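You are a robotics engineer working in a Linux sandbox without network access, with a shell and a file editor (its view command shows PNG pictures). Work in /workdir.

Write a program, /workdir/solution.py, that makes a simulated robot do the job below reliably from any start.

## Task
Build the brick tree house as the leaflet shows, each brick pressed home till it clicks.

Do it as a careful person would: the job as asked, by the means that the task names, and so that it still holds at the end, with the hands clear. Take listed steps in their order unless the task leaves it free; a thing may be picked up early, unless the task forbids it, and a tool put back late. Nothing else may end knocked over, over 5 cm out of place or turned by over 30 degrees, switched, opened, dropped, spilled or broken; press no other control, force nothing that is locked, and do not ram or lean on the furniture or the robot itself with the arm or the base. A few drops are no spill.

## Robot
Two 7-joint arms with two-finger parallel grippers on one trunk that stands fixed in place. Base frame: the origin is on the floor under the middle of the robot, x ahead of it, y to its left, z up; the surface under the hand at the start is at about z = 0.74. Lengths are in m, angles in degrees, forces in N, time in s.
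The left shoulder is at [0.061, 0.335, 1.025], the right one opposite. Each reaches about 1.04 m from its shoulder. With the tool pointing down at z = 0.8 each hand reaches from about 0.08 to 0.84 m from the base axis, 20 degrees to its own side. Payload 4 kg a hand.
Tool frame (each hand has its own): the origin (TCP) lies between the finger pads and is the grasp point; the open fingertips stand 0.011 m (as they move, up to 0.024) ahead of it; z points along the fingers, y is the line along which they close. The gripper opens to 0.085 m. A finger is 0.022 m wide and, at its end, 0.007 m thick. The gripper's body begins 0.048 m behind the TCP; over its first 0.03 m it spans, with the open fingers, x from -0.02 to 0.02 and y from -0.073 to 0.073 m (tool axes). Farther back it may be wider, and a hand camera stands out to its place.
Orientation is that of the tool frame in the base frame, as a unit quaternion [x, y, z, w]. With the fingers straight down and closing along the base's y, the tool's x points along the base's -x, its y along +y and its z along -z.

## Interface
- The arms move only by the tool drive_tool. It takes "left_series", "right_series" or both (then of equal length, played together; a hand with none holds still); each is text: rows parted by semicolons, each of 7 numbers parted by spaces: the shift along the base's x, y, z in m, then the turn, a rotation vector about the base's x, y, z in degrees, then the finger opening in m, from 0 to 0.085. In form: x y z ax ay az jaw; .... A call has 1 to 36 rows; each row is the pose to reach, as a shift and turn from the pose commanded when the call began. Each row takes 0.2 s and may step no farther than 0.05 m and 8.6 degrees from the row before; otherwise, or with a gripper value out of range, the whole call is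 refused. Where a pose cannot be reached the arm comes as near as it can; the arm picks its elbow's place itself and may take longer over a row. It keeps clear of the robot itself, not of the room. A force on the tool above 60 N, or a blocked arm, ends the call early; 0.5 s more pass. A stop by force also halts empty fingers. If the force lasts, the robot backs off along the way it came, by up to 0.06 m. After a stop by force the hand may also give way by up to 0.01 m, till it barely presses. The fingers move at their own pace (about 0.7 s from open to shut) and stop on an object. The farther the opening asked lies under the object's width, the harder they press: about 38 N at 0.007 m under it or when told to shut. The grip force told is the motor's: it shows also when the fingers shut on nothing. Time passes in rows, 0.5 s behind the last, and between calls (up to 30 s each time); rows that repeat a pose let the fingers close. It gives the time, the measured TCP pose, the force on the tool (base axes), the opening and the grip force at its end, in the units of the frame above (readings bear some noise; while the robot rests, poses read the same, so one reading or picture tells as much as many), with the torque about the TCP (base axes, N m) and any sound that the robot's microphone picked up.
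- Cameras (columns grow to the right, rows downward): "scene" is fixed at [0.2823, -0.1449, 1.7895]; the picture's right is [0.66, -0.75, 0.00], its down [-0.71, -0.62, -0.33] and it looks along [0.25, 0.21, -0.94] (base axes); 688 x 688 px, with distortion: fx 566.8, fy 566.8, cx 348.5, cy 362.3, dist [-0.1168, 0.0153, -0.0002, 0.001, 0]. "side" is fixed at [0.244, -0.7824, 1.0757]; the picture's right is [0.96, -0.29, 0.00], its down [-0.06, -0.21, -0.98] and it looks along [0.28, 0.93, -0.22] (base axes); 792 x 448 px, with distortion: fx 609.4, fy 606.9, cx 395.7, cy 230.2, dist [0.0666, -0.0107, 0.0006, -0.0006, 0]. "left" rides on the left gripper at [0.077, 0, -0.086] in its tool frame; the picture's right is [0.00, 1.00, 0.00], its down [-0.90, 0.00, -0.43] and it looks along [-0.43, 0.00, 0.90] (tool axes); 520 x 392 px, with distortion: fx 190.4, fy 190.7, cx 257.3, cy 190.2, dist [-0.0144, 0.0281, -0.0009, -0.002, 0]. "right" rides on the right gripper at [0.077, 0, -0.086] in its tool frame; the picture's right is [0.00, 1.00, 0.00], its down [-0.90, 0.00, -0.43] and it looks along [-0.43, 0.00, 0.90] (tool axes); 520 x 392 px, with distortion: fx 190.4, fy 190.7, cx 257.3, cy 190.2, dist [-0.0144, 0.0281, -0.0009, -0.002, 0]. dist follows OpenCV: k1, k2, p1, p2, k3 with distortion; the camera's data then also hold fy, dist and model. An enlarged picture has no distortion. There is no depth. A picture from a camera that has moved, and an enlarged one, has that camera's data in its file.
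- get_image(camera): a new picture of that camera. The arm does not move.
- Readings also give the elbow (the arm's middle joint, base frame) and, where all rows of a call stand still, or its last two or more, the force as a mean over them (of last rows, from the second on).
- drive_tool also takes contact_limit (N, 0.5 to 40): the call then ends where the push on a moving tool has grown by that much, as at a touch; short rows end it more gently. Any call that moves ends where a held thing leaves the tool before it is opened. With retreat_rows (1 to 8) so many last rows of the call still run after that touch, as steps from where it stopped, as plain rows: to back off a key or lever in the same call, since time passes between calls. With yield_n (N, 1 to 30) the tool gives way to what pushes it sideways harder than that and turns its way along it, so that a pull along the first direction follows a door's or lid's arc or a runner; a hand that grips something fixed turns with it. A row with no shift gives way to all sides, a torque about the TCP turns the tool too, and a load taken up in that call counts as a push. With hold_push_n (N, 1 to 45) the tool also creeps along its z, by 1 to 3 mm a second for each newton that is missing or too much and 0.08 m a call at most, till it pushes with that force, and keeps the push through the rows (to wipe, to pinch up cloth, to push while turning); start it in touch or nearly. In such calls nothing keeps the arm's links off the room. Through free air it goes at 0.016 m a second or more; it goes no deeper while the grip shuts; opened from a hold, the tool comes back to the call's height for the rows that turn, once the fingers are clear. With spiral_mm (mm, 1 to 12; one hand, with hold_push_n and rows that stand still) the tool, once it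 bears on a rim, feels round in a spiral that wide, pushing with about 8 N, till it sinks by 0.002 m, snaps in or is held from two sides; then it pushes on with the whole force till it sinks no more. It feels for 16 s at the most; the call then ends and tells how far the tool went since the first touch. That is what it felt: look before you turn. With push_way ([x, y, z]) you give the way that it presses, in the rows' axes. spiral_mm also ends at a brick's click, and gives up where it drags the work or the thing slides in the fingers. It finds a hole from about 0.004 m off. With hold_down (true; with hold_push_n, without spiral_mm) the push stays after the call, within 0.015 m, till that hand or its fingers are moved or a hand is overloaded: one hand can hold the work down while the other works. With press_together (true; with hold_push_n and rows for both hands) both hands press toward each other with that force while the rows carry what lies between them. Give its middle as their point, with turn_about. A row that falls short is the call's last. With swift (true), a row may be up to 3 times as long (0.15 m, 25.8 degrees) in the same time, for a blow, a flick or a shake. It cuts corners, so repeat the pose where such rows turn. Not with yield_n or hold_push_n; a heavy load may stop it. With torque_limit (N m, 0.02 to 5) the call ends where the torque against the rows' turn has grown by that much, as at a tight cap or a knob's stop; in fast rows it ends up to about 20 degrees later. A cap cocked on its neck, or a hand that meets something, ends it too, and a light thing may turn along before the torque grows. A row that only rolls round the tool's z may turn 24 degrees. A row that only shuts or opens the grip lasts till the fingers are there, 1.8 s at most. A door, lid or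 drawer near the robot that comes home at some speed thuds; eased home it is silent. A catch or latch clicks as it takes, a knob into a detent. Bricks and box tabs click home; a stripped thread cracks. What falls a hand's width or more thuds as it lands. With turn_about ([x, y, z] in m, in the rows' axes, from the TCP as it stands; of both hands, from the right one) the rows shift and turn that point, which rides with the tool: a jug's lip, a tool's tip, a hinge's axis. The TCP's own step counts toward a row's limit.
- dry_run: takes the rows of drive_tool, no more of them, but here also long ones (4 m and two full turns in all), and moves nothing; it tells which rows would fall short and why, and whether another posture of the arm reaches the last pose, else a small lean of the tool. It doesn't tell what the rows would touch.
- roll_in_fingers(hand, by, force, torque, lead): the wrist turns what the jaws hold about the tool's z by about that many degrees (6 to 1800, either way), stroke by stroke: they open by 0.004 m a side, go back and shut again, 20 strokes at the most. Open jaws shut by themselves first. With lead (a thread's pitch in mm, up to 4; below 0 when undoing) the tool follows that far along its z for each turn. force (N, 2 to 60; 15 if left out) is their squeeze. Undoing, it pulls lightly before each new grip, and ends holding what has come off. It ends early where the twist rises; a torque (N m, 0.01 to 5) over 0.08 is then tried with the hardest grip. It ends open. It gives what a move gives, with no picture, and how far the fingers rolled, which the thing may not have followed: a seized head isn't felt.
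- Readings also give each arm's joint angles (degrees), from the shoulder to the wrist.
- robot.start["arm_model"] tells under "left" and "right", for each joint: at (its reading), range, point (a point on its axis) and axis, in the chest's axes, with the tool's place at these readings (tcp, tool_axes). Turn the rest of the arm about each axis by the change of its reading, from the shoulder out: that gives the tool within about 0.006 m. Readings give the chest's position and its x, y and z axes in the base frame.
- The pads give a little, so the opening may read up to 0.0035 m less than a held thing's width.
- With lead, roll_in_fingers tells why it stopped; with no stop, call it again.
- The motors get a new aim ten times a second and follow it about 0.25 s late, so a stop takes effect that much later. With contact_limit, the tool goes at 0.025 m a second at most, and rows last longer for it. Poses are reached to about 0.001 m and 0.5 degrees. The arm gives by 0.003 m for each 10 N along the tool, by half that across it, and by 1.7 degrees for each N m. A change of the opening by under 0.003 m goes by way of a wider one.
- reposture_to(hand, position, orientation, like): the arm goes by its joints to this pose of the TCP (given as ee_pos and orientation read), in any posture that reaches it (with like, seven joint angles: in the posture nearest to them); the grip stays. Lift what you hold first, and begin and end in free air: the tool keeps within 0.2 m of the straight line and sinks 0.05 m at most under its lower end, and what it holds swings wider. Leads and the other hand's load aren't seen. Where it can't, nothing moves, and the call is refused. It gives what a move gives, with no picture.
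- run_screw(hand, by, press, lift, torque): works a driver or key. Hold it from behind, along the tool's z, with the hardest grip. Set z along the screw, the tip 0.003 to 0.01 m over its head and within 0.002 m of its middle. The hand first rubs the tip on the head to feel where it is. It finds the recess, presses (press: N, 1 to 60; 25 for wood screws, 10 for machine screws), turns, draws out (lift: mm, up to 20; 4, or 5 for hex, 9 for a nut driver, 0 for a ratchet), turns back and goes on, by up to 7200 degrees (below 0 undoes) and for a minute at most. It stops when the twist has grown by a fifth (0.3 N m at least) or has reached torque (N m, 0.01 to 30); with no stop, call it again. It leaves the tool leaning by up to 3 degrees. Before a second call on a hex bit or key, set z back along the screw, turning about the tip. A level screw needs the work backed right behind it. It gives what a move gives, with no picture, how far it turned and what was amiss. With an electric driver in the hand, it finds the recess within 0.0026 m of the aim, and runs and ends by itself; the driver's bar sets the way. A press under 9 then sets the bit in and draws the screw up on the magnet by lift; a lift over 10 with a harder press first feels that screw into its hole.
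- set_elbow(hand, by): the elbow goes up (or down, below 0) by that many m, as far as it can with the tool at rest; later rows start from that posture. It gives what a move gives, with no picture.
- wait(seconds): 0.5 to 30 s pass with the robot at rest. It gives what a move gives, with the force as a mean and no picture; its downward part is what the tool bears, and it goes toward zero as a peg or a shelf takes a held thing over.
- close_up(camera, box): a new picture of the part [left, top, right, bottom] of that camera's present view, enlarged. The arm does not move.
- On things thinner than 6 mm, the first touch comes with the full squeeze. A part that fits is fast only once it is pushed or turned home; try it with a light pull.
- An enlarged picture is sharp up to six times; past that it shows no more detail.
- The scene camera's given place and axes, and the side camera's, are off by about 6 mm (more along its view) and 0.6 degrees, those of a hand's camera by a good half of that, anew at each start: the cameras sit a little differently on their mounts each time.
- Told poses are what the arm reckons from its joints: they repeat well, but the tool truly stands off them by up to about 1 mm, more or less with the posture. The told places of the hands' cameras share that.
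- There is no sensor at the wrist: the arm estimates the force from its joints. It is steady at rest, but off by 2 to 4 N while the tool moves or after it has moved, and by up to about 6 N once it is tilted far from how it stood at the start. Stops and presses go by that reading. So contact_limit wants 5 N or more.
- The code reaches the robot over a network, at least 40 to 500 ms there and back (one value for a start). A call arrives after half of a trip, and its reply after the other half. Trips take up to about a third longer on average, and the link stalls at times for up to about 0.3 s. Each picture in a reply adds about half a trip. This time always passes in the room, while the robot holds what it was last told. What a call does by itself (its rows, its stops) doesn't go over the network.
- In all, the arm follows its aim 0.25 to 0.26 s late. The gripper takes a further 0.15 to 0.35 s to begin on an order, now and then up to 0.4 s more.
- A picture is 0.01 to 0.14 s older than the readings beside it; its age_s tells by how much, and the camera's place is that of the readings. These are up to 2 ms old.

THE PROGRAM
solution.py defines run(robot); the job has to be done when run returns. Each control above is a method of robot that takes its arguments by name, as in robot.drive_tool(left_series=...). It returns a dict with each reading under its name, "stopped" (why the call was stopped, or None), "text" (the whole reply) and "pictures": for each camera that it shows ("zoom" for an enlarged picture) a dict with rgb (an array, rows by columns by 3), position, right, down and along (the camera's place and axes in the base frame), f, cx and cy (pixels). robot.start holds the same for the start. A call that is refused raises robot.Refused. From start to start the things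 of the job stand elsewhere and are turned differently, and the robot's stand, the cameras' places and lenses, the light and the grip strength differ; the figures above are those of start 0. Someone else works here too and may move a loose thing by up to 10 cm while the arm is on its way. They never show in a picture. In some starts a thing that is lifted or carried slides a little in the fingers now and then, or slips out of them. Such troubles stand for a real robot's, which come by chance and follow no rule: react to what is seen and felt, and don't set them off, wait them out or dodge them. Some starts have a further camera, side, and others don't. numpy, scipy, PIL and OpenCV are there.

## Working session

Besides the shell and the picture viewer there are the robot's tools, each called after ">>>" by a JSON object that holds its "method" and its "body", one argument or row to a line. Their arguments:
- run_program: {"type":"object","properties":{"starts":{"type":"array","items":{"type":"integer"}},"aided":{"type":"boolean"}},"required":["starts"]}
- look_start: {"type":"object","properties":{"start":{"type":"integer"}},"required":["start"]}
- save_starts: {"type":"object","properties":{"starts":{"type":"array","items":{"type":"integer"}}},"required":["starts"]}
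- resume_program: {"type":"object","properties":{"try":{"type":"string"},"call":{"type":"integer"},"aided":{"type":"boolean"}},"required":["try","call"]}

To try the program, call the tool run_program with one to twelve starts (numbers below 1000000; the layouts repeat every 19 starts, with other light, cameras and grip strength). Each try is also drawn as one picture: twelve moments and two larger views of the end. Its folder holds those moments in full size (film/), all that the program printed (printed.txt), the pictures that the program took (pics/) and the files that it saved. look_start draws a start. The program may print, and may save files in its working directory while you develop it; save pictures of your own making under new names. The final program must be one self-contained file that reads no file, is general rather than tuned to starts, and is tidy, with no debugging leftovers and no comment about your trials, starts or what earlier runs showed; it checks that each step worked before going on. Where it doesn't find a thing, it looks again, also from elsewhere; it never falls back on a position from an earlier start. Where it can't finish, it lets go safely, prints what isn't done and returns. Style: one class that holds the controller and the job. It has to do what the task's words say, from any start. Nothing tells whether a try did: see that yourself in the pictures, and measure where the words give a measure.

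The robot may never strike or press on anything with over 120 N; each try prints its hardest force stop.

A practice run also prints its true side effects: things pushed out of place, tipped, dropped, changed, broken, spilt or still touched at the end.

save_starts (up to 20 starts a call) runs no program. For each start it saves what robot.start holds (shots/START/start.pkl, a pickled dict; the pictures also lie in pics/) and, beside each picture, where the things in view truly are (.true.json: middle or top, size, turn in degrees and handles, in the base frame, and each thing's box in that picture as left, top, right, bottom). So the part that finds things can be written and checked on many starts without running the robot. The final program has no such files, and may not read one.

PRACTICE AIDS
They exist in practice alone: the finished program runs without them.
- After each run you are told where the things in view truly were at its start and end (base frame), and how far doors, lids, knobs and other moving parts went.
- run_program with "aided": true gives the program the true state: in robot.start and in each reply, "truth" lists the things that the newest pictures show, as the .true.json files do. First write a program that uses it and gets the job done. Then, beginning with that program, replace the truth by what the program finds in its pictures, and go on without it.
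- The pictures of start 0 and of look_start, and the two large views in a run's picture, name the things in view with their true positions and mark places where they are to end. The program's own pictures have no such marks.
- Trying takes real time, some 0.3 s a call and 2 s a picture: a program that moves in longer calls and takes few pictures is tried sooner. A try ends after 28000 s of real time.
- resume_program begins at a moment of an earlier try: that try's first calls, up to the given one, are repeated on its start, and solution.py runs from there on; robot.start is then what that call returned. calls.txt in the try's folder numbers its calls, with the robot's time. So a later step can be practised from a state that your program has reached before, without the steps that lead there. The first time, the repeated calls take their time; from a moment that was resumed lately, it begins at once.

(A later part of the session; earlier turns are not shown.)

```bash
cd /workdir/w; sed -n 420,870p p5_job.py
```

```text
    def borne(self, plate, spare=0.0):
        """Whether the base plate would lie firm under the pressing."""
        strip = apply(plate, box_corners((-0.068 - spare, -0.028 - spare, 0), (0.068 + spare, 0.028 + spare, 0)))
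        ground = ground_under(self.board, strip)
        return bool(np.ptp(ground) == 0 and np.ptp(strip[:, 2]) < 0.004 and (strip[:, 2] - ground).max() < 0.008)

    def in_lane(self, part, shift):
        """The other things that a part would run into when slid so."""
        footprint, way = KDTree(skin_of([part])[:, :2]), np.linspace(0.015 * unit(shift), shift, 12)
        return [other for other in (self.plate, *self.loose) if other is not part
                and footprint.query((skin_of([other])[::5] - way[:, None])[..., :2], distance_upper_bound=0.009)[0].min() < 1]

    def clearest(self, part, options, penalty):
        """The best shift for a part of some options (cost, shift), with a penalty for each thing in its lane."""
        return cheapest(options, lambda shift: SimpleNamespace(shift=shift, cost=penalty * len(self.in_lane(part, shift)))).shift

    def plate_shift(self):
        """The shift that takes the base plate to a place fit to build on; None where it lies well."""
        frame = self.plate.pose
        if self.borne(frame) and self.builders(frame):
            return None
        yaw, options = np.degrees(np.arctan2(frame[1, 0], frame[0, 0])), []
        for x, y in product(np.arange(-0.15, 0.1, 0.015), np.arange(-0.36, 0.37, 0.02)):
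            site = pose(apply(self.board, (x, y, 0)), (0, 0, yaw))
            hands, shift = self.builders(site, 0.025), (site - frame)[:3, 3] * (1, 1, 0)
            if hands and self.borne(site, 0.022) and length(shift) > 0.02:
                options.append((length(shift) + 0.15 * (2 - len(hands)), shift))
        return self.clearest(self.plate, options, 0.12)

    def part_shift(self, part, hand):
        """A short shift that takes a part into the open and nearer to the arms, and not against the board's rim."""
        start, options = centre_of(part), []
        for yaw, distance in product(range(0, 360, 20), (0.04, 0.07, 0.10)):
            way = pose(turn=(0, 0, yaw))[:3, 0]
            cost = self.rate_sites(part.kind, [start + distance * way], hand, self.obstacles(part))[1][0]
            uphill = ground_under(self.board, start + (distance + 0.02) * way) > ground_under(self.board, start)
            options.append((cost + 5 * distance + 100 * uphill, distance * way))
        return self.clearest(part, options, 5)

    def grip_cost(self, hand, part, grip):
        lean = angle_between(part.pose[:3, :3] @ grip.tool[:3, 2], -UP)
        return grip.cost + (lean / 30) ** 2 + 0.2 * (hand != self.hand) if lean < 61 else np.inf

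    def plan_seating(self, part, obstacles=None):
        """The best way to take a part and put it straight into the model, or None."""
        built, obstacles = skin_of(self.structure()), self.obstacles(part) if obstacles is None else obstacles

        def complete(hand, grip):
            take = self.fit_hand(hand, part.pose @ grip.tool, grip.width, obstacles)
            seat = take and self.seat_for(hand, self.built, grip, self.plate.pose)
            if seat and gap(hand_boxes(grip.width), seat.tool, built) > 0.0015:
                return SimpleNamespace(part=part, hand=hand, grip=grip, opening=take.opening, put=None,
                                       cost=take.cost + seat.cost)
            return None

        options = [(self.grip_cost(hand, part, grip) + 30 * (1 + grip.tool[2, 2]), hand, grip)
                   for hand in SIDES for grip in grips(part.kind) if grip.seats]
        return cheapest([option for option in options if option[0] < np.inf], complete)

    def rate_sites(self, kind, sites, hand, obstacles):
        """The room that a part would have at some places, and a cost for little room and for a long reach."""
        sites, things = np.asarray(sites), np.r_[obstacles, self.lane][::3]
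        room = (cdist(sites[:, :2], things[:, :2]) - 0.8 * (things[:, 2] - BOARD - 0.03).clip(0)).min(1)
        room = np.minimum(room, inside_board(self.board, sites) + 0.02) - length(shape(kind).half)
        builders = self.builders(self.plate.pose) or list(SIDES)
        reach = np.maximum(range_of(hand, sites), np.min([range_of(side, sites) for side in builders], 0))
        return room, 60 * (0.035 - room).clip(0) + 30 * (reach - 0.65).clip(0)

    def free_sites(self, kind, start, hand, obstacles):
        """Clear places on the board that this hand and one that builds both reach, the best first."""
        sites = apply(self.board, [(x, y, 0) for x in np.arange(-0.14, 0.15, 0.02) for y in np.arange(-0.40, 0.41, 0.02)])
        room, cost = self.rate_sites(kind, sites, hand, obstacles)
        cost += np.linalg.norm(sites - start, axis=1)
        return [sites[index] for index in cost.argsort()[:24:3] if room[index] > 0.004]

    def plan_putting(self, kind, hand, grip, resting, sites, obstacles, ready):
        """A pose at one of some sites to set a gripped part down in, resting in a given way; or None.

        With ready it must be possible to take the part from there straight into the model. A part
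        that lies on its side is easiest to tip up with its studs across the arm's way.
        """
        solid = shape(kind)
        resting = shifted(resting, -apply(resting, solid.centre) * (1, 1, 0) - lowest(kind, resting) * UP)
        tool = resting @ grip.tool
        if apply(tool, hand_corners(grip.width))[:, 2].min() < 0.0004:
            return None
        for rank, site in enumerate(sites):
            plans = []
            for yaw in range(0, 360, 20):
                frame = pose(site, (0, 0, yaw)) @ resting
                put = self.fit_hand(hand, frame @ grip.tool, grip.width, obstacles)
                if put:
                    endwise = abs(frame[:3, 2] @ unit((site - shoulder(hand)) * (1, 1, 0)) + 0.15)
                    turn = apart(frame @ grip.tool, self.aim[hand])[1]
                    plans.append(SimpleNamespace(pose=frame, opening=put.opening,
                                                 cost=put.cost + 2 * endwise + turn / 500 + 0.1 * rank))
            for plan in sorted(plans, key=lambda plan: plan.cost)[:4]:
                if not ready or self.plan_seating(placed(kind, plan.pose), obstacles):
                    return plan
        return None

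    def plan_moving(self, part, ready, ways=None):
        """The best way to take a part and set it down elsewhere, turned toward upright; or None."""
        obstacles = self.obstacles(part)
        sites = {hand: self.free_sites(part.kind, centre_of(part), hand, obstacles) for hand in SIDES}

        def complete(hand, grip, resting, upright):
            take = self.fit_hand(hand, part.pose @ grip.tool, grip.width, obstacles)
            put = take and self.plan_putting(part.kind, hand, grip, resting, sites[hand], obstacles, ready and upright)
            return put and SimpleNamespace(part=part, hand=hand, grip=grip, opening=take.opening, put=put,
                                           cost=take.cost + put.cost)

        options = []
        for grip, (resting, regrasps) in product(grips(part.kind), ways or restings(part.kind)):
            across, ahead = resting[2, :3] @ grip.tool[:3, 1:3]
            if abs(across) < 0.1 and ahead < -0.49:
                lean = np.degrees(np.arccos(-ahead.clip(-1, 1)))
                options += [(self.grip_cost(hand, part, grip) + (lean / 30) ** 2 + 20 * regrasps,
                             hand, grip, resting, regrasps == 0) for hand in SIDES]
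        return cheapest([option for option in options if option[0] < np.inf], complete)

    def plan_using(self, part):
        return self.plan_seating(part) or self.plan_moving(part, True) or self.plan_freeing(part)

    def plan_clearing(self, part):
        return self.plan_moving(part, False) or self.plan_freeing(part)

    def plan_freeing(self, part):
        """A way to carry a part that can't be turned over where it lies into the open, just as it lies."""
        return self.plan_moving(part, False, [(pose(turn=part.pose[:3, :3]), 1)]) if part.pose[2, 2] < 0.9 else None

    def plan_dragging(self, part, shift):
        """A hand and its pose with the shut fingertips on a part, from which it can slide the part so.

        They bear on it behind its middle, or it would tip over.
        """
        solid, upward = shape(part.kind), np.abs(part.pose[2, :3]).argmax() == np.arange(3)
        half = np.diff(solid.box, axis=0)[0] / 2
        local = solid.skin - solid.box.mean(0)
        top = local @ (upward * np.sign(part.pose[2, :3])) > half @ upward - 1e-6
        spots = skin_of([part])[top & (upward | (np.abs(local) < half - 0.004)).all(1)]
        cost = np.linalg.norm(spots - centre_of(part) + 0.011 * unit(shift), axis=1)
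        cost += 10 * (0.005 - inside_board(self.board, spots)).clip(0)
        others = self.structure()[1:] if part is self.plate else self.structure()
        obstacles = skin_of(others + [other for other in self.loose if other is not part])
        for spot in spots[cost.argsort()[::12]]:
            for hand in sorted(SIDES, key=lambda side: max(range_of(side, np.array([spot, spot + shift])))):
                for stance in stances(hand, spot, 0):
                    tools = [shifted(on_tips(stance), share * shift) for share in np.linspace(0, 1, 6)]
                    if all(self.effort(hand, shifted(tool, lift * UP)) < 1 for tool in tools for lift in (0, 0.03)) and all(
                            gap(hand_boxes(0), tool, obstacles) > 0.004
                            and intrusion(self.board, apply(tool, hand_corners(0))) < 0.005 for tool in tools):
                        return hand, tools[0]
        raise RuntimeError(f"no hand gets at the {part.kind}")

    # ------------------------------------------------------------ handling

    def take(self, plan):
        """Grip a part as planned and lift it."""
        self.use(plan.hand)
        tool = plan.part.pose @ plan.grip.tool
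        self.jaw[self.hand] = plan.opening
        self.travel(drawn_in(self.hand, tool @ pose((0, 0, -0.035))))
        if abs(self.readings[f"{self.hand}_grip_width"] - plan.opening) > 0.003:
            self.set_jaw(plan.opening)
        self.move(tool, contact_limit=8)
        self.forget(plan.part)
        self.held = SimpleNamespace(kind=plan.part.kind, tool=plan.grip.tool, width=plan.grip.width)
        self.set_jaw(plan.grip.width - 0.009)
        self.rise(0.035)

    def release(self, opening):
        self.held = None
        self.set_jaw(opening)
        self.rise(0.035)

    def set_down(self, put):
        """Lower the held part onto the board and let go of it."""
        tool = put.pose @ self.held.tool
        self.travel(drawn_in(self.hand, shifted(tool, 0.03 * UP)))
        self.drive(self.path_to(tool, step=0.004), contact_limit=7)
        self.loose.append(placed(self.held.kind, put.pose))
        if put.pose[2, 2] < 0.9:
            self.avoid.append((self.hand, tool))
        self.release(put.opening)

    def drag(self, part, shift):
        """Press on a part with the shut fingers and slide it."""
        hand, tool = self.plan_dragging(part, shift)
        self.use(hand)
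        self.jaw[hand] = 0
        self.travel(shifted(tool, 0.025 * UP))
        self.set_jaw(0)
        if self.drive(self.path_to(shifted(tool, -0.016 * UP), step=0.003), contact_limit=6):
            self.drive([self.aim[hand]] * 8 + self.path_to(shifted(self.aim[hand], shift), step=0.01),
                       hold_push_n=8, push_way=[0, 0, -1])
            self.aim[hand] = self.tool(hand)
            part.pose = shifted(part.pose, (self.aim[hand] - tool)[:3, 3] * (1, 1, 0))
        self.avoid.append((hand, tool))
        self.rise(0.04)

    def fit_held(self, view):
        """Measure how the held part sits between the fingers; it may have slid or tipped there."""
        held, tool = self.held, self.tool(self.hand)
        axes = np.abs(held.tool[:3, :3])
        slack = (*axes @ (0.005, 0.002, 0.005), *axes @ (1, 8, 1))
        guesses = [(0, 0, 0.0), (0, 0, 0.003), (0.005, 0, 0.006), (-0.005, 0, 0.006), (0, 12, 0.007), (0, -12, 0.007)]
        best = max((fit(view, [(held.kind, np.eye(4))], tool @ pose((0, 0, slid), (0, pitch, 0)) @ inverse(held.tool),
                        slack, COARSE + FINE[-2:] if search else FINE[1:], solids_of(self.structure()), search)
                    for slid, pitch, search in guesses),
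                   key=lambda found: found.score - np.dot(apart(found.pose, tool @ inverse(held.tool)), (10, 0.01)))
        if best.score < 0.45:
            raise RuntimeError(f"the held {held.kind} can't be made out")
        held.tool = inverse(best.pose) @ tool
        return placed(held.kind, best.pose)

    def gauge(self):
        """Measure the held part and the model in one picture; None where the model can't be made out.

        Gives the move that takes the part into its place, and how far it is beside and above its studs.
        """
        solid = shape(self.held.kind)
        view = self.picture(apply(self.tool(self.hand), (0.01, 0, 0.035)), 0.10 + solid.half[0])
        held = self.fit_held(view)
        plate = self.fit_plate(view, self.plate.pose, [held])
        if min(plate.rim, plate.score) < 0.45:
            return None
        self.plate.pose = plate.pose
        places = [plate.pose @ slot(self.built) @ pose(turn=(0, 0, turn)) for turn in range(0, 360, solid.period)]
        way = min(places, key=lambda place: apart(place, held.pose)[1]) @ inverse(held.pose)
        studs = apply(plate.pose, studs_under(self.built))
        gaps = (apply(inverse(way), studs) - studs) @ plate.pose[:3, :3]
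        return SimpleNamespace(way=way, beside=np.linalg.norm(gaps[:, :2], axis=1).max(), above=gaps[:, 2])

    def align(self):
        """Hover over the held part's place till it is measured from there; gives the aim that seats it."""
        for _ in range(6):
            seat = self.seat_for(self.hand, self.built, self.held, self.plate.pose)
            if not seat or gap(hand_boxes(self.held.width), seat.tool, skin_of(self.structure())) < 0.0003:
                raise RuntimeError(f"the {self.held.kind} has to be gripped anew")
            self.travel(shifted(seat.tool, HOVER * UP))
            before, found = self.plate.pose, self.gauge()
            if not found or apart(before, self.plate.pose)[0] > 0.006:
                self.find_plate()
            elif found.beside < 0.005 and length(turn_of(found.way)) < 3:
                return found.way @ self.aim[self.hand]
        raise RuntimeError(f"the {self.held.kind} can't be lined up")

    def bearing_down(self, seat, depth):
        """The aim that bears straight down on the studs, by so much past their tops."""
        outward = unit((seat[:3, 3] - shoulder(self.hand)) * (1, 1, 0))
        return shifted(seat, (STUD_HEIGHT - depth) * UP - SWERVE * max(depth, 0) * outward)

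    def engage(self, seat):
        """Rest the held part lightly on its studs and shift it till it is in line; gives its aim then, or None.

        It comes down a little to the side on which no part of its layer stands yet.
        """
        hand, aside = self.hand, 0.002 * self.plate.pose[:3, 0]
        if self.drive(self.path_to(shifted(seat, aside + 0.025 * UP), shifted(seat, aside + 0.008 * UP), step=0.005),
                      contact_limit=8):
            return None
        for tries_left in (3, 2, 1, 0):
            self.drive(self.path_to(self.bearing_down(seat, -0.002))
                       + [self.bearing_down(seat, depth) for depth in (-0.002, -0.001, 0, 0.001, 0.002, 0.003)])
            height, found = self.tool(hand)[2, 3], self.gauge()
            resting = height > self.aim[hand][2, 3] + 0.0007
            if not found or found.beside > 0.005 or length(turn_of(found.way)) > 5:
                return seat if resting and not found else None
            above = np.clip(found.above.mean(), LEAD_IN, STUD_HEIGHT if resting else 0.008)
            allowed = 0.002 if not tries_left else 0.001 if found.above.max() < LEAD_IN else 0.0006
            if resting and found.beside < allowed:
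                return pose((*seat[:2, 3], height - above), seat[:3, :3])
            self.drive([shifted(self.aim[hand], (height + 0.003 - self.aim[hand][2, 3]) * UP)])
            seat = found.way @ seat
            seat[2, 3] = height - above
        return None

    def press(self, seat):
        """Bear down ever harder, with the tool kept level, till a click, a slip or ample force; then ease off."""
        hand, clicks, level, aim = self.hand, self.clicks, self.tool(self.hand), seat
        for depth in np.arange(0.007, 0.05, 0.004):
            aim = pose(seat[:3, 3], (level @ inverse(self.tool(hand)) @ aim)[:3, :3])
            stopped = self.drive(self.path_to(self.bearing_down(aim, depth), step=0.002))
            sunk = (seat - self.tool(hand))[2, 3]
            if stopped or self.clicks > clicks or sunk > 0.004 or self.readings[f"{hand}_force"][2] > 44:
                break
        self.drive(self.path_to(shifted(seat, -(sunk + 0.002) * UP), step=0.008))
        return sunk

    def tamp(self):
        """Press the part of the present step home with the shut fingers of the nearer arm, which is the stiffer."""
        solid = shape(LEAFLET[self.built][0])
        top = apply(self.plate.pose @ slot(self.built), (*solid.studs.mean(0) / 2, solid.height + STUD_HEIGHT))
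        self.use(min(SIDES, key=lambda side: range_of(side, top)))
        tools = map(on_tips, stances(self.hand, top, posture(self.hand, self.aim[self.hand]).yaw))
        seat = next(tool for tool in tools if strain(self.hand, shifted(tool, 0.02 * UP)) < np.inf)
        self.set_jaw(0)
        self.travel(shifted(seat, 0.02 * UP))
        self.drive(self.path_to(self.bearing_down(seat, 0.002), step=0.003))
        self.press(seat)
        self.rise(0.035)

    def proud(self):
        """Look how far the part of the present step stands above its place; None where it isn't seen there."""
        kind, place = LEAFLET[self.built][0], slot(self.built)
        for turn in (0, 120, -120):
            part = placed(kind, self.plate.pose @ place)
            self.loose.append(part)
            try:
                view = self.look_at(centre_of(part), 0.13 + shape(kind).half[0],
                                    posture(self.hand, self.aim[self.hand]).yaw + turn, self.hand)
                plate = self.fit_plate(view, self.plate.pose)
            finally:
                self.forget(part)
            home = plate.pose @ place
            found = max((fit(view, [(kind, np.eye(4))], shifted(home, height * UP), (0.004, 0.004, 0.004, 3, 3, 3),
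                             COARSE[2:] + FINE[-2:], solids_of(self.structure())) for height in (0, 0.0035)),
                        key=lambda found: found.score)
            *beside, height = (inverse(home) @ found.pose)[:3, 3]
            if min(found.score, plate.score, plate.rim) > 0.45 and length(beside) < 0.002:
                self.plate.pose = plate.pose
                return height
        return None

    def seat(self):
        """Put the held part into the model. Once pressed it is never lifted, for the model would come along."""
        kind, clicks = self.held.kind, self.clicks
        for _ in range(3):
            seat = self.engage(self.align())
            if seat is not None or self.clicks > clicks:
                break
            self.rise(HOVER)
        else:
            raise RuntimeError(f"the {kind} doesn't find its studs")
        if self.clicks == clicks and self.press(seat) < -0.002:
            self.drive([self.aim[self.hand]] * 2, hold_push_n=28, spiral_mm=2, push_way=[0, 0, -1])
            self.aim[self.hand] = self.tool(self.hand)
        self.release(self.held.width + 0.014)
        for tamps_left in (2, 1, 0):
            height, clicked = self.proud(), self.clicks > clicks
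            flush = height is not None and height < (0.0027 if clicked else 0.0018)
            if clicked and (flush or height is None) or not tamps_left and (clicked or flush):
                if not (clicked and flush):
                    print(f"In doubt: the {kind} {'clicked but is not seen flush' if clicked else 'gave no click'}.")
                self.built += 1
                return
            if height is None or not tamps_left:
                self.loose.append(placed(kind, shifted(self.plate.pose @ slot(self.built), STUD_HEIGHT * UP)))
                raise RuntimeError(f"the {kind} doesn't stand in its place")
            self.tamp()

    def free_hand(self):
        """Set down what the working hand holds, or note where it was lost, and lift the hand clear."""
        if self.held and self.readings[f"{self.hand}_grip_width"] > self.jaw[self.hand] + 0.003:
            self.held.width = self.readings[f"{self.hand}_grip_width"]
            self.rise(0.035)
            obstacles = self.obstacles()
            sites = self.free_sites(self.held.kind, self.aim[self.hand][:3, 3], self.hand, obstacles)
            for resting, _ in restings(self.held.kind):
                put = self.plan_putting(self.held.kind, self.hand, self.held, resting, sites, obstacles, False)
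                if put:
                    return self.set_down(put)
        if self.held:
            self.note_lost(self.held.kind, self.aim[self.hand][:3, 3])
        return self.release(self.held.width + 0.016 if self.held else self.jaw[self.hand])

    # ------------------------------------------------------------ the job

    def advance(self):
        """Do the next thing: clear the base plate's way, slide it, bring a part to hand or build it in."""
        self.take_stock()
        shift, kind = self.plate_shift(), LEAFLET[self.built][0]
        strays = [part for part in self.loose if over(centre_of(part), self.plate, 0.004)]
        self.lane = np.zeros((0, 3))
        if shift is not None:
            strays += self.in_lane(self.plate, shift)
            self.lane = np.concatenate([skin_of([self.plate]) + step for step in np.linspace(0, shift, 5)])
            if not strays:
                self.drag(self.plate, shift)
                return self.find_plate()
        parts = strays or [part for part in self.loose if part.kind == kind]
        planner = self.plan_using if shift is None and all(part.kind == kind for part in parts) else self.plan_clearing
        plans = [self.plan_seating(part) for part in parts if planner == self.plan_using]
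        plans = list(filter(None, plans)) or list(islice(filter(None, map(planner, parts)), 1))
        plan = min(plans, key=lambda plan: plan.cost, default=None)
        part = plan.part if plan else parts[0]
        hand = plan.hand if plan else min(SIDES, key=lambda side: range_of(side, centre_of(part)))
        part = self.inspect(part, hand, posture(hand, part.pose @ plan.grip.tool).yaw if plan else 0)
        plan = part and planner(part)
        if plan:
            self.take(plan)
            return self.set_down(plan.put) if plan.put else self.seat()
        if part:
            self.drag(part, self.part_shift(part, hand))
        return None

    def persist(self, action, done):
        """Repeat an action till something is done; after a trouble, first free the hand."""
        troubles, shaken = 0, False
        for _ in range(30):
            try:
                if shaken and self.hand:
                    self.free_hand()
                shaken = False
                action()
            except (RuntimeError, self.robot.Refused) as trouble:
                print(f"Trying again: {trouble}.")
                self.avoid.append((self.hand, self.goal))
                troubles, shaken = troubles + 1, True
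            if done() or troubles > MAX_TROUBLES or self.readings["clock"] > PATIENCE:
                break
        self.avoid = []
        if not done():
            raise LookupError("the next step doesn't succeed")

    def prepare(self):
        if self.board is None:
            for hand in SIDES:
                self.use(hand)
                with suppress(self.robot.Refused):
                    self.unwind()
            self.survey()
        for hand in SIDES:
            if not self.offset[hand].any():
                self.calibrate(hand)
        self.take_stock()
        self.find_plate()
        self.ready = True

    def build(self):
        self.persist(self.prepare, lambda: self.ready)
        for step in range(len(LEAFLET)):
            self.persist(self.advance, lambda: self.built > step)

    def run(self):
        try:
            self.build()
            print("All parts of the tree house are built in.")
        except Exception as trouble:
            print(f"Stopped: {trouble}. Not built in: {', '.join(kind for kind, *_ in LEAFLET[self.built:])}.")
            with suppress(RuntimeError, self.robot.Refused):
                self.free_hand()
        with suppress(RuntimeError, self.robot.Refused):
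            self.park()


def run(robot):
    TreeHouseBuilder(robot).run()
```

```bash
cd /workdir/w; cat trace.py; cat e13.py; cat sum.sh; sed -n 1,110p p1_geometry.py
```

```text
# ======== development only
import pickle, time, os
np.set_printoptions(precision=1, suppress=True, linewidth=200)
LOG = []; T0 = time.time(); B = TreeHouseBuilder; CALLS = [0]; TRUTH = {}
VERBOSE = open('trace.txt', 'w')
def say(s, *a):
    print('%5.0f c%-4d' % (s.readings['clock'], CALLS[0]), *a, file=VERBOSE, flush=True)
def mm(v): return np.asarray(v) * 1000
def brief(p):
    if p is None: return 'None'
    return '%s@%s tilt%.0f yaw%.0f m%.2f' % (p.kind, np.round(mm(centre_of(p))).astype(int), angle_between(p.pose[:3, 2], UP), np.degrees(np.arctan2(p.pose[1, 0], p.pose[0, 0])), getattr(p, 'merit', 0))
def wrap(name, before=None, after=None):
    f = getattr(B, name)
    def g(s, *a, **k):
        c = before(s, *a, **k) if before else None
        t = time.process_time()
        try: r = f(s, *a, **k)
        except Exception as e:
            if not getattr(e, 'said', 0): say(s, '!!', name, repr(e)); e.said = 1
            raise
        if after: after(s, r, c, *a, **k)
        return r
    setattr(B, name, g)
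class Spy:
    def __init__(s, r): s.r = r; s.start = r.start; s.Refused = r.Refused; s.last = dict(text='')
    def __getattr__(s, n):
        def call(**k):
            CALLS[0] += 1; s.last = getattr(s.r, n)(**k); return s.last
        return call
def snap(s): return dict(board=s.board, plate=s.plate and s.plate.pose.copy(), built=s.built, loose=[(p.kind, p.pose.copy()) for p in s.loose], held=s.held and dict(vars(s.held)), offsets=dict(s.offset))
def _pic(s, r, c, point, span):
    rep = s.robot.last; pic = dict(rep['pictures']['zoom']); pic['rgb'] = cv2.imencode('.png', pic['rgb'])[1]
    LOG.append(dict(hand=s.hand, pic=pic, tool=s.tool(s.hand), jaw=round(s.readings[s.hand + '_grip_width'], 3), offset=s.offset[s.hand], truth=rep.get('truth'), call=CALLS[0], tag=STACK[-1] if STACK else '', **snap(s)))
    say(s, '  pic', len(LOG) - 1, LOG[-1]['tag'], s.hand, np.round(mm(point)), round(span, 2))
wrap('picture', after=_pic)
STACK = []
def tagged(name):
    f = getattr(B, name)
    def g(s, *a, **k):
        STACK.append(name)
        try: return f(s, *a, **k)
        finally: STACK.pop()
    setattr(B, name, g)
for n in ('survey', 'take_stock', 'inspect', 'calibrate', 'find_plate', 'search_model', 'align', 'engage', 'proud', 'tamp', 'press', 'take', 'set_down', 'drag', 'release'): tagged(n)
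def _drive(s, r, c, path, **k):
    R = s.readings; h = s.hand; e = s.tool(h); tag = STACK[-1] if STACK else ''
    extra = [l for l in R['text'].split('\n') if 'reach' in l or 'heard' in l or 'felt' in l]
    d, a = apart(e, path[-1]); s.peak = max(getattr(s, 'peak', 0), R[h + '_force'][2])
    if tag in ('press', 'engage', 'drag', 'tamp') or r or extra or d > 0.002 or a > 1:
        say(s, '   drive', tag, h, 'to', mm(path[-1][:3, 3]), 'err', mm((e - path[-1])[:3, 3]), '%.1fdeg' % a, 'F', R[h + '_force'], 'T', R[h + '_wrist_torque'], 'w', R[h + '_grip_width'], 'J', np.round(R[h + '_joint angles']).astype(int).tolist() if a > 3 else '', (r or '')[:110], [x[:120] for x in extra if 'stopped' not in x])
wrap('drive', after=_drive)
wrap('free_hand', before=lambda s: say(s, '  FREE', s.held and s.held.kind, s.readings[s.hand + '_grip_width'], mm(s.tool(s.hand)[:3, 3]), s.readings['stopped'], s.readings.get('heard')))
wrap('absorb', after=lambda s, r, c, v: say(s, '   fresh:', '; '.join(brief(p) for p in r), '| missing', len(s.missing())))
wrap('survey', after=lambda s, r, c: say(s, 'board', mm(s.board[:3, 3]), turn_of(s.board), 'plate', brief(s.plate), 'missing', s.missing()))
wrap('calibrate', after=lambda s, r, c, h: say(s, 'offset', h, mm(s.offset[h])))
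wrap('find_plate', after=lambda s, r, c: say(s, 'plate', brief(s.plate)))
wrap('fit_plate', after=lambda s, r, c, v, fr, *a, **k: say(s, '   plate fit %.2f rim %.2f n %d' % (r.score, r.rim, r.support), 'moved', mm((r.pose - fr)[:3, 3]), turn_of(r.pose @ inverse(fr))))
wrap('fit_held', before=lambda s, v: s.held.tool.copy(), after=lambda s, r, c, v: say(s, '   held scores ' + ' '.join('%.2f' % f.score for f in FITS[-6:]), 'moved(tool axes)', mm(apply(inverse(s.held.tool), shape(r.kind).centre) - apply(inverse(c), shape(r.kind).centre)), turn_of(inverse(s.held.tool) @ c)))
wrap('take', before=lambda s, p: say(s, 'TAKE', brief(p.part), p.hand, 'lean %.0f' % angle_between((p.part.pose @ p.grip.tool)[:3, 2], -UP), 'gripcost %.1f cost %.1f open %.3f' % (p.grip.cost, p.cost, p.opening), 'PUT ' + brief(placed(p.part.kind, p.put.pose)) if p.put else 'SEAT %d' % s.built))
wrap('drag', before=lambda s, p, sh: say(s, 'DRAG', brief(p), mm(sh)))
wrap('press', before=lambda s, seat: (setattr(s, 'peak', 0), setattr(s, 'c0', s.clicks), say(s, '  press seat', mm(seat[:3, 3]))), after=lambda s, r, c, seat: say(s, '  PRESSED', s.built, 'sunk %.1f' % mm(r), 'F %.0f' % s.peak, 'grip', s.readings[s.hand + '_gripper_force'], 'clicked' if s.clicks > s.c0 else '!! NO CLICK'))
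def _gauge(s, r, c):
    if r:
        st = apply(s.plate.pose, studs_under(s.built)); g = (apply(inverse(r.way), st) - st).mean(0) * (1, 1, 0); t = s.tool(s.hand)
        say(s, '   GAUGE', STACK[-1] if STACK else '', s.built, 'off(tool xy) %.2f %.2f' % tuple(mm(g @ t[:3, :2])), 'beside %.2f above %.2f %.2f' % (mm(r.beside), mm(r.above.min()), mm(r.above.max())), 'turn', turn_of(inverse(r.way)) @ t[:3, :3])
    else: say(s, '   !! GAUGE none')
wrap('gauge', after=_gauge)
wrap('proud', after=lambda s, r, c: say(s, '  PROUD', s.built, '!! None' if r is None else '%.2f' % mm(r), 'scores', ['%.2f' % f.score for f in FITS[-2:]], 'clicks', s.clicks, 'real %.0f cpu %.0f' % (time.time() - T0, time.process_time())))
wrap('unwind', before=lambda s: say(s, '  !! UNWIND' if s.board is not None else 'unwind', s.robot.last['text'][:200], s.readings[s.hand + '_joint angles']))
wrap('tamp', before=lambda s: say(s, '  !! TAMP'))
FITS = []; _fit = fit
def fit(*a, **k):
    FITS[:] = FITS[-7:] + [_fit(*a, **k)]; return FITS[-1]
def run(robot):
    b = B(Spy(robot))
    import threading, faulthandler
    faulthandler.dump_traceback_later(LIMIT, exit=True, file=VERBOSE)
    try: b.run()
    finally:
        pickle.dump(LOG, open('log.pkl', 'wb')); print('real %.0f cpu %.0f sim %.0f pics %d calls %d' % (time.time() - T0, time.process_time(), b.readings['clock'], len(LOG), CALLS[0]))
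MAX_TROUBLES = 4; LIMIT = 3000
_fo = fallen_onto
def fallen_onto(*a):
    t = time.process_time(); r = _fo(*a); print('        FALLEN', a[1], brief(r), '%.0fs' % (time.process_time() - t), file=VERBOSE, flush=True); return r

def run(robot):
    b = B(Spy(robot)) if 'left' in robot.start['pictures'] and 'right' in robot.start['pictures'] else None
    R = robot.start; p = np.array(R['right_ee_pos']); print(p, R.get('heard'), list(R))
    out = unit((p - shoulder('right')) * (1, 1, 0))
    def go(rows, **k):
        r = robot.drive_tool(right_series=';'.join('%.4f %.4f %.4f 0 0 0 %.4f' % tuple(x) for x in rows), **k)
        print(r['clock'], r['right_ee_pos'], r['right_force'], r['stopped'], 'HEARD', r.get('heard')); return r
    go([(0, 0, 0, 0)])
    go([(-0.003 * 0.755, -0.003 * 0.656, -0.003 * i, 0) for i in range(1, 12)], contact_limit=5)
    for i in range(6):
        r = go([(*(-0.22 * d * out[:2]), -d, 0) for d in (0.002, 0.004)])
        z = robot.close_up(camera='right', box=[100, 100, 300, 250]); print('    close_up', [k for k in z if 'right_' not in k and 'left_' not in k], z.get('heard'))
        z = robot.dry_run(right_series='0 0 0.01 0 0 0 0'); print('    dry_run', list(z), z.get('heard'))
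    go([(0, 0, 0.03, 0), (0, 0, 0.06, 0), (0, 0, 0.06, 0)])
#!/bin/bash
# sum.sh RUN: notable events of all starts of a run
for d in /workdir/runs/$1_start*; do echo "== $(basename $d)"; grep -h '!!\|DRAG\|PUT\|stopped in\|felt' $d/trace.txt | sed 's/ T \[[^]]*\]//; s/gripcost//; s/RuntimeError//' | cut -c1-${2:-170}; 
python3 - $d <<'P'
import re,sys
t=open(sys.argv[1]+'/trace.txt').read()
print('   engage tries',''.join(str(len(re.findall(r'GAUGE engage %d '%i,t))) for i in range(15)),'F',' '.join(re.findall(r'PRESSED \d+ sunk \S+ F (\d+)',t)),'grip',set(re.findall(r'grip (\d+)\.\d',t)))
f=[(float(a),float(b)) for a,b in re.findall(r'plate fit (\S+) rim (\S+)',t)]; h=[max(map(float,x.split())) for x in re.findall(r'held scores ([\d. ]+) moved',t)]
if f and h: print('   min plate',sorted(min(x) for x in f)[:4],'min held',sorted(h)[:3],'proud',' '.join(re.findall(r'PROUD \d+ (\S+)',t)))
P
done
"""Build the brick tree house of the leaflet with two arms and their hand cameras.

Poses are 4 x 4 matrices. A part's own frame has its origin in the middle of its underside,
x along its length (a slope falls toward +x) and z along its studs.
"""
from collections import Counter
from contextlib import suppress
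from functools import lru_cache
from itertools import islice, product
from types import SimpleNamespace

import cv2
import numpy as np
from scipy.spatial import KDTree
from scipy.spatial.distance import cdist
from scipy.spatial.transform import Rotation

# ---------------------------------------------------------------- the bricks and the leaflet

PITCH, PLAY = 0.016, 0.0004
BRICK, PLATE, SLOPE_LIP = 0.0192, 0.0064, 0.0066
STUD_HEIGHT, STUD_RADIUS, STUD_BORE = 0.0042, 0.0046, 0.0029
WALL, TUBE_RADII = 0.0029, (0.0049, 0.0065)

# kind: colour, studs along, studs across, height
KINDS = {
    "base plate": ("green", 12, 6, PLATE),
    "brown 2x2": ("brown", 2, 2, BRICK),
    "orange 2x8": ("orange", 8, 2, PLATE),
    "red 2x4": ("red", 4, 2, BRICK),
    "red 2x2": ("red", 2, 2, BRICK),
    "yellow 2x2": ("yellow", 2, 2, BRICK),
    "blue slope": ("blue", 2, 2, BRICK),
    "green 2x6": ("green", 6, 2, BRICK),
    "light green 2x4": ("light green", 4, 2, BRICK),
    "green 2x2": ("green", 2, 2, BRICK),
}

# The leaflet's steps 2 to 10. All parts stand on the base plate's two middle rows.
# kind, first stud column (of 0 to 11), bricks beneath, plates beneath, turn
LEAFLET = [
    ("brown 2x2", 2, 0, 1, 0), ("brown 2x2", 8, 0, 1, 0),
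    ("brown 2x2", 2, 1, 1, 0), ("brown 2x2", 8, 1, 1, 0),
    ("orange 2x8", 2, 2, 1, 0),
    ("red 2x4", 2, 2, 2, 0), ("brown 2x2", 8, 2, 2, 0),
    ("yellow 2x2", 2, 3, 2, 0), ("red 2x2", 4, 3, 2, 0), ("brown 2x2", 8, 3, 2, 0),
    ("blue slope", 2, 4, 2, 180), ("blue slope", 4, 4, 2, 0),
    ("green 2x6", 6, 4, 2, 0),
    ("light green 2x4", 7, 5, 2, 0),
    ("green 2x2", 8, 6, 2, 0),
]


# ---------------------------------------------------------------- poses and shapes

UP = np.array([0, 0, 1.0])


def pose(place=(0, 0, 0), turn=(0, 0, 0)):
    """A pose from a position and a rotation matrix or a rotation vector in degrees."""
    result = np.eye(4)
    turn = np.asarray(turn, float)
    result[:3, :3] = turn if turn.ndim == 2 else Rotation.from_rotvec(turn, degrees=True).as_matrix()
    result[:3, 3] = place
    return result


def inverse(frame):
    return pose(-frame[:3, :3].T @ frame[:3, 3], frame[:3, :3].T)


def apply(frame, points):
    return np.asarray(points) @ frame[:3, :3].T + frame[:3, 3]


def turn_of(frame):
    return Rotation.from_matrix(frame[:3, :3]).as_rotvec(degrees=True)


def shifted(frame, shift):
    return pose(frame[:3, 3] + shift, frame[:3, :3])


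def length(vector):
    return float(np.linalg.norm(vector))


def unit(vectors):
    vectors = np.asarray(vectors, float)
    return vectors / np.maximum(np.linalg.norm(vectors, axis=-1, keepdims=True), 1e-12)


def angle_between(a, b):
    return float(np.degrees(np.arccos(np.clip(unit(a) @ unit(b), -1, 1))))


def turn_between(a, b):
    """The shortest turn from one direction to another, as a rotation vector in degrees."""
    return unit(np.cross(a, b)) * angle_between(a, b)


def apart(a, b):
    """The distance and the angle between two poses."""
    return length(a[:3, 3] - b[:3, 3]), length(turn_of(inverse(a) @ b))


def wrapped(degrees):
    return (degrees + 180) % 360 - 180
```

>>> {"method": "resume_program", "body": {
  "try": "031_start813991",
  "call": 383,
  "aided": true
}}

```text
start 813991: the program ran to its end; ended at 581 s after 21 calls; force stops 0; side effects: none; picture: runs/032_start813991/film.png
truly, at the start (base frame, m): green base plate middle [0.843, 0.024, 0.755], turned -137.0 degrees; brown two-by-two brick middle [0.469, 0.312, 0.758], turned -126.0 degrees; brown two-by-two brick middle [0.664, 0.574, 0.763], turned -114.0 degrees; brown two-by-two brick middle [0.704, 0.063, 0.763], turned 126.0 degrees; brown two-by-two brick middle [0.761, 0.222, 0.763], turned 26.0 degrees; orange two-by-eight building plate middle [0.718, -0.155, 0.756], turned -154.0 degrees; red two-by-four brick middle [0.497, 0.171, 0.763], turned -147.0 degrees; brown two-by-two brick middle [0.632, 0.16, 0.763], turned 89.0 degrees; yellow two-by-two brick middle [0.533, 0.534, 0.763], turned 83.0 degrees; red two-by-two brick middle [0.611, -0.235, 0.763], turned -107.0 degrees; brown two-by-two brick middle [0.492, 0.448,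 0.763], turned 81.0 degrees; blue two-by-two sloped brick middle [0.588, 0.228, 0.763], turned 155.0 degrees; blue two-by-two sloped brick middle [0.595, -0.162, 0.763], turned 83.0 degrees; green two-by-six brick middle [0.797, 0.574, 0.763], turned -98.0 degrees; light green two-by-four brick middle [0.61, 0.099, 0.763], turned 85.0 degrees; green two-by-two brick middle [0.487, -0.152, 0.763], turned 114.0 degrees
truly, at the end (base frame, m): green base plate middle [0.617, 0.029, 0.756], turned -139.0 degrees; brown two-by-two brick middle [0.653, 0.061, 0.833], turned -138.0 degrees; brown two-by-two brick middle [0.581, -0.003, 0.788], turned -139.0 degrees; brown two-by-two brick middle [0.581, -0.003, 0.769], turned -139.0 degrees; brown two-by-two brick middle [0.653, 0.061, 0.814], turned 42.0 degrees; orange two-by-eight building plate middle [0.617, 0.029, 0.801], turned -139.0 degrees; red two-by-four brick middle [0.593, 0.008, 0.814], turned -139.0 degrees; brown two-by-two brick middle [0.653, 0.061, 0.788], turned -138.0 degrees; yellow two-by-two brick middle [0.581, -0.003, 0.833], turned 131.0 degrees; red two-by-two brick middle [0.605, 0.018, 0.833], turned -139.0 degrees; brown two-by-two brick middle [0.653, 0.061, 0.769], turned 132.0 degrees; blue two-by-two sloped brick middle [0.581, -0.003, 0.852], turned -139.0 degrees; blue two-by-two sloped brick middle [0.605, 0.018, 0.852], turned 42.0 degrees; green two-by-six brick middle [0.797, 0.574, 0.763], turned -98.0 degrees; light green two-by-four brick middle [0.719, -0.246, 0.763], turned 40.0 degrees; green two-by-two brick middle [0.487, -0.152, 0.763], turned 114.0 degrees
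[0.6 0.  0.9] None ['stopped', 'text', 'clock', 'left_ee_pos', 'left_orientation', 'left_force', 'left_wrist_torque', 'left_grip_width', 'left_gripper_force', 'left_joint angles', 'left_elbow', 'right_ee_pos', 'right_orientation', 'right_force', 'right_wrist_torque', 'right_grip_width', 'right_gripper_force', 'right_joint angles', 'right_elbow', "right joints allow a turn about the tool's z of", 'chest position', 'chest axes', 'truth', 'pictures', 'arm_model']
570.4 [0.6082, 0.0202, 0.9034] [0.1, -1.5, -1.7] None HEARD None
572.7 [0.6062, 0.0186, 0.8882] [-0.6, -1.7, 0.7] stopped in row 8 (right hand): the force on the tool changed by as much as was asked; the commanded pose now lies on the row's line, as far along as the tool got HEARD None
573.7 [0.6061, 0.0184, 0.8881] [0.8, -0.9, 4.7] None HEARD None
    close_up ['stopped', 'text', '2.61 times; it has an f, cx and cy of its own', 'truth', 'pictures'] None
    dry_run ['stopped', 'text', 'every row is in reach', 'truth', 'pictures'] None
574.9 [0.6059, 0.0184, 0.8874] [-1.1, -1.4, 10.6] None HEARD click
    close_up ['stopped', 'text', '2.61 times; it has an f, cx and cy of its own', 'truth', 'pictures'] None
    dry_run ['stopped', 'text', 'every row is in reach', 'truth', 'pictures'] None
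576.2 [0.6058, 0.0183, 0.8874] [0.6, -1.4, 13.8] None HEARD None
    close_up ['stopped', 'text', '2.61 times; it has an f, cx and cy of its own', 'truth', 'pictures'] None
    dry_run ['stopped', 'text', 'every row is in reach', 'truth', 'pictures'] None
577.4 [0.6057, 0.0183, 0.8873] [0.3, -0.7, 17.2] None HEARD None
    close_up ['stopped', 'text', '2.61 times; it has an f, cx and cy of its own', 'truth', 'pictures'] None
    dry_run ['stopped', 'text', 'every row is in reach', 'truth', 'pictures'] None
578.6 [0.6056, 0.0182, 0.8873] [-0.2, -0.2, 22.5] None HEARD None
    close_up ['stopped', 'text', '2.61 times; it has an f, cx and cy of its own', 'truth', 'pictures'] None
    dry_run ['stopped', 'text', 'every row is in reach', 'truth', 'pictures'] None
579.9 [0.6056, 0.0182, 0.8872] [-2.4, -1.1, 27.3] None HEARD None
    close_up ['stopped', 'text', '2.61 times; it has an f, cx and cy of its own', 'truth', 'pictures'] None
    dry_run ['stopped', 'text', 'every row is in reach', 'truth', 'pictures'] None
581.3 [0.602, 0.0157, 0.9243] [-0.5, -0.8, -1.4] None HEARD None
```

```bash
cd /workdir/runs; grep -n -i "pop" */trace.txt | cut -c1-330 | head -30
```

```text
019_start22/trace.txt:205:  530 c308     drive press left to [673.4 185.5 805.7] err [-0.2 -0.6  2. ] 0.3deg F [0.1, -0.1, 4.4] T [0.16, 0.12, 0.22] w 0.0317 J   ['heard: pop']
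019_start36/trace.txt:83:  212 c133     drive press left to [537.3 -65.1 776. ] err [ 2.7 -2.  11.3] 0.5deg F [-1.2, 0.5, 17.4] T [-0.11, -0.02, 0.15] w 0.0315 J   ['heard: click, pop']
021_start57/trace.txt:322:  488 c354     drive release left to [590.2 -29.1 871.4] err [0.1 0.2 0.1] 0.3deg F [0.4, -1.9, 2.0] T [0.26, -0.07, 0.0] w 0.0456 J   ['heard: pop']
031_start581882/trace.txt:64:  156 c89      drive press left to [692.4 149.5 786. ] err [ 0.8 -0.1  1.9] 0.5deg F [-0.8, 1.7, 2.0] T [-0.31, -0.04, -0.11] w 0.0316 J   ['heard: pop']
031_start813991/trace.txt:332:  567 c381     drive press right to [607.9  20.6 869.1] err [0.4 0.  2.1] 0.4deg F [-1.5, -2.2, 2.2] T [0.41, -0.07, -0.14] w 0.0317 J   ['heard: pop']
```

```bash
cd /workdir/runs; cat */trace.txt | grep -o "heard: [^']*" | sort | uniq -c; for d in 028* 031*; do echo $d $(grep -o 'clicks [0-9]*' $d/trace.txt | cut -d' ' -f2); done; grep -n "heard" 031_start813991/calls.txt | head -3; head -5 031_start813991/calls.txt
```

```text
    760 heard: click
      1 heard: click, pop
      4 heard: pop
028_start29 1 2 3 4 5 6 7 8 9 10 11 12 13 13 14 15
028_start31 1 2 3 4 4 5 6 7 8 9 10 11 12 13 14 15
028_start44 1 2 3 4 5 6 7 8 9 10 11 12 13 14 15
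028_start45 1 2 3 4 5 6 7 8 9 10 11 12 13 14 15
028_start49 1 2 3 4 5 6 7 8 9 10 11 12 13 14 15
028_start52 1 2 3 4 5 6 7 8 9 10 11 12 13 14 15
028_start53 1 2 3 4 5 6 7 8 9 10 11 12 13 14 15
028_start54 1 2 3 4 5 6 7 8 9 10 11 12 13 14 15
028_start55 1 2 3 4 5 6 7 8 9 10 11 12 13 14 15
028_start56 1 2 3 4 4 5 6 7 8 9 10 11 11 12 12 13 14 15
028_start62 1 2 3 4 5 6 7 8 9 10 11 12 13 14 15
028_start65 1 2 3 4 5 6 7 8 9 10 11 12 13 14 15
031_start312205 1 2 3 4 4 5 5 6 7 8 9 10 11 12 13 14 15
031_start320151 1 2 3 4 5 6 7 8 9 10 11 12 13 14 15
031_start38200 1 2 3 4 5 6 7 8 9 10 11 12 13 14 15
031_start448517 1 2 3 4 5 6 7 8 9 10 11 12 13 14 15
031_start581882 1 2 3 4 5 6 7 8 9 10 10 10 11 12 13 14 15 16
031_start662087 1 2 3 4 5 6 7 8 9 10 11 12 13 14 15
031_start777708 1 2 3 4 5 6 7 8 9 10 11 12 13 14 15
031_start810184 1 2 3 4 5 6 7 8 9 10 11 12 13 14 15
031_start813991 1 2 3 4 5 6 7 8 9 10 11 12 13 14 15
031_start861825 1 2 3 4 5 6 7 8 9 10 11 12 13 14 15
031_start923390 1 2 3 4 5 6 7 8 9 10 11 12 13 14 15
031_start925739 1 2 3 4 5 6 7 8 9 10 11 12 13 14 15
1 1.0 s drive_tool
2 5.1 s reposture_to
3 5.2 s dry_run
4 6.2 s drive_tool
5 7.3 s drive_tool
```

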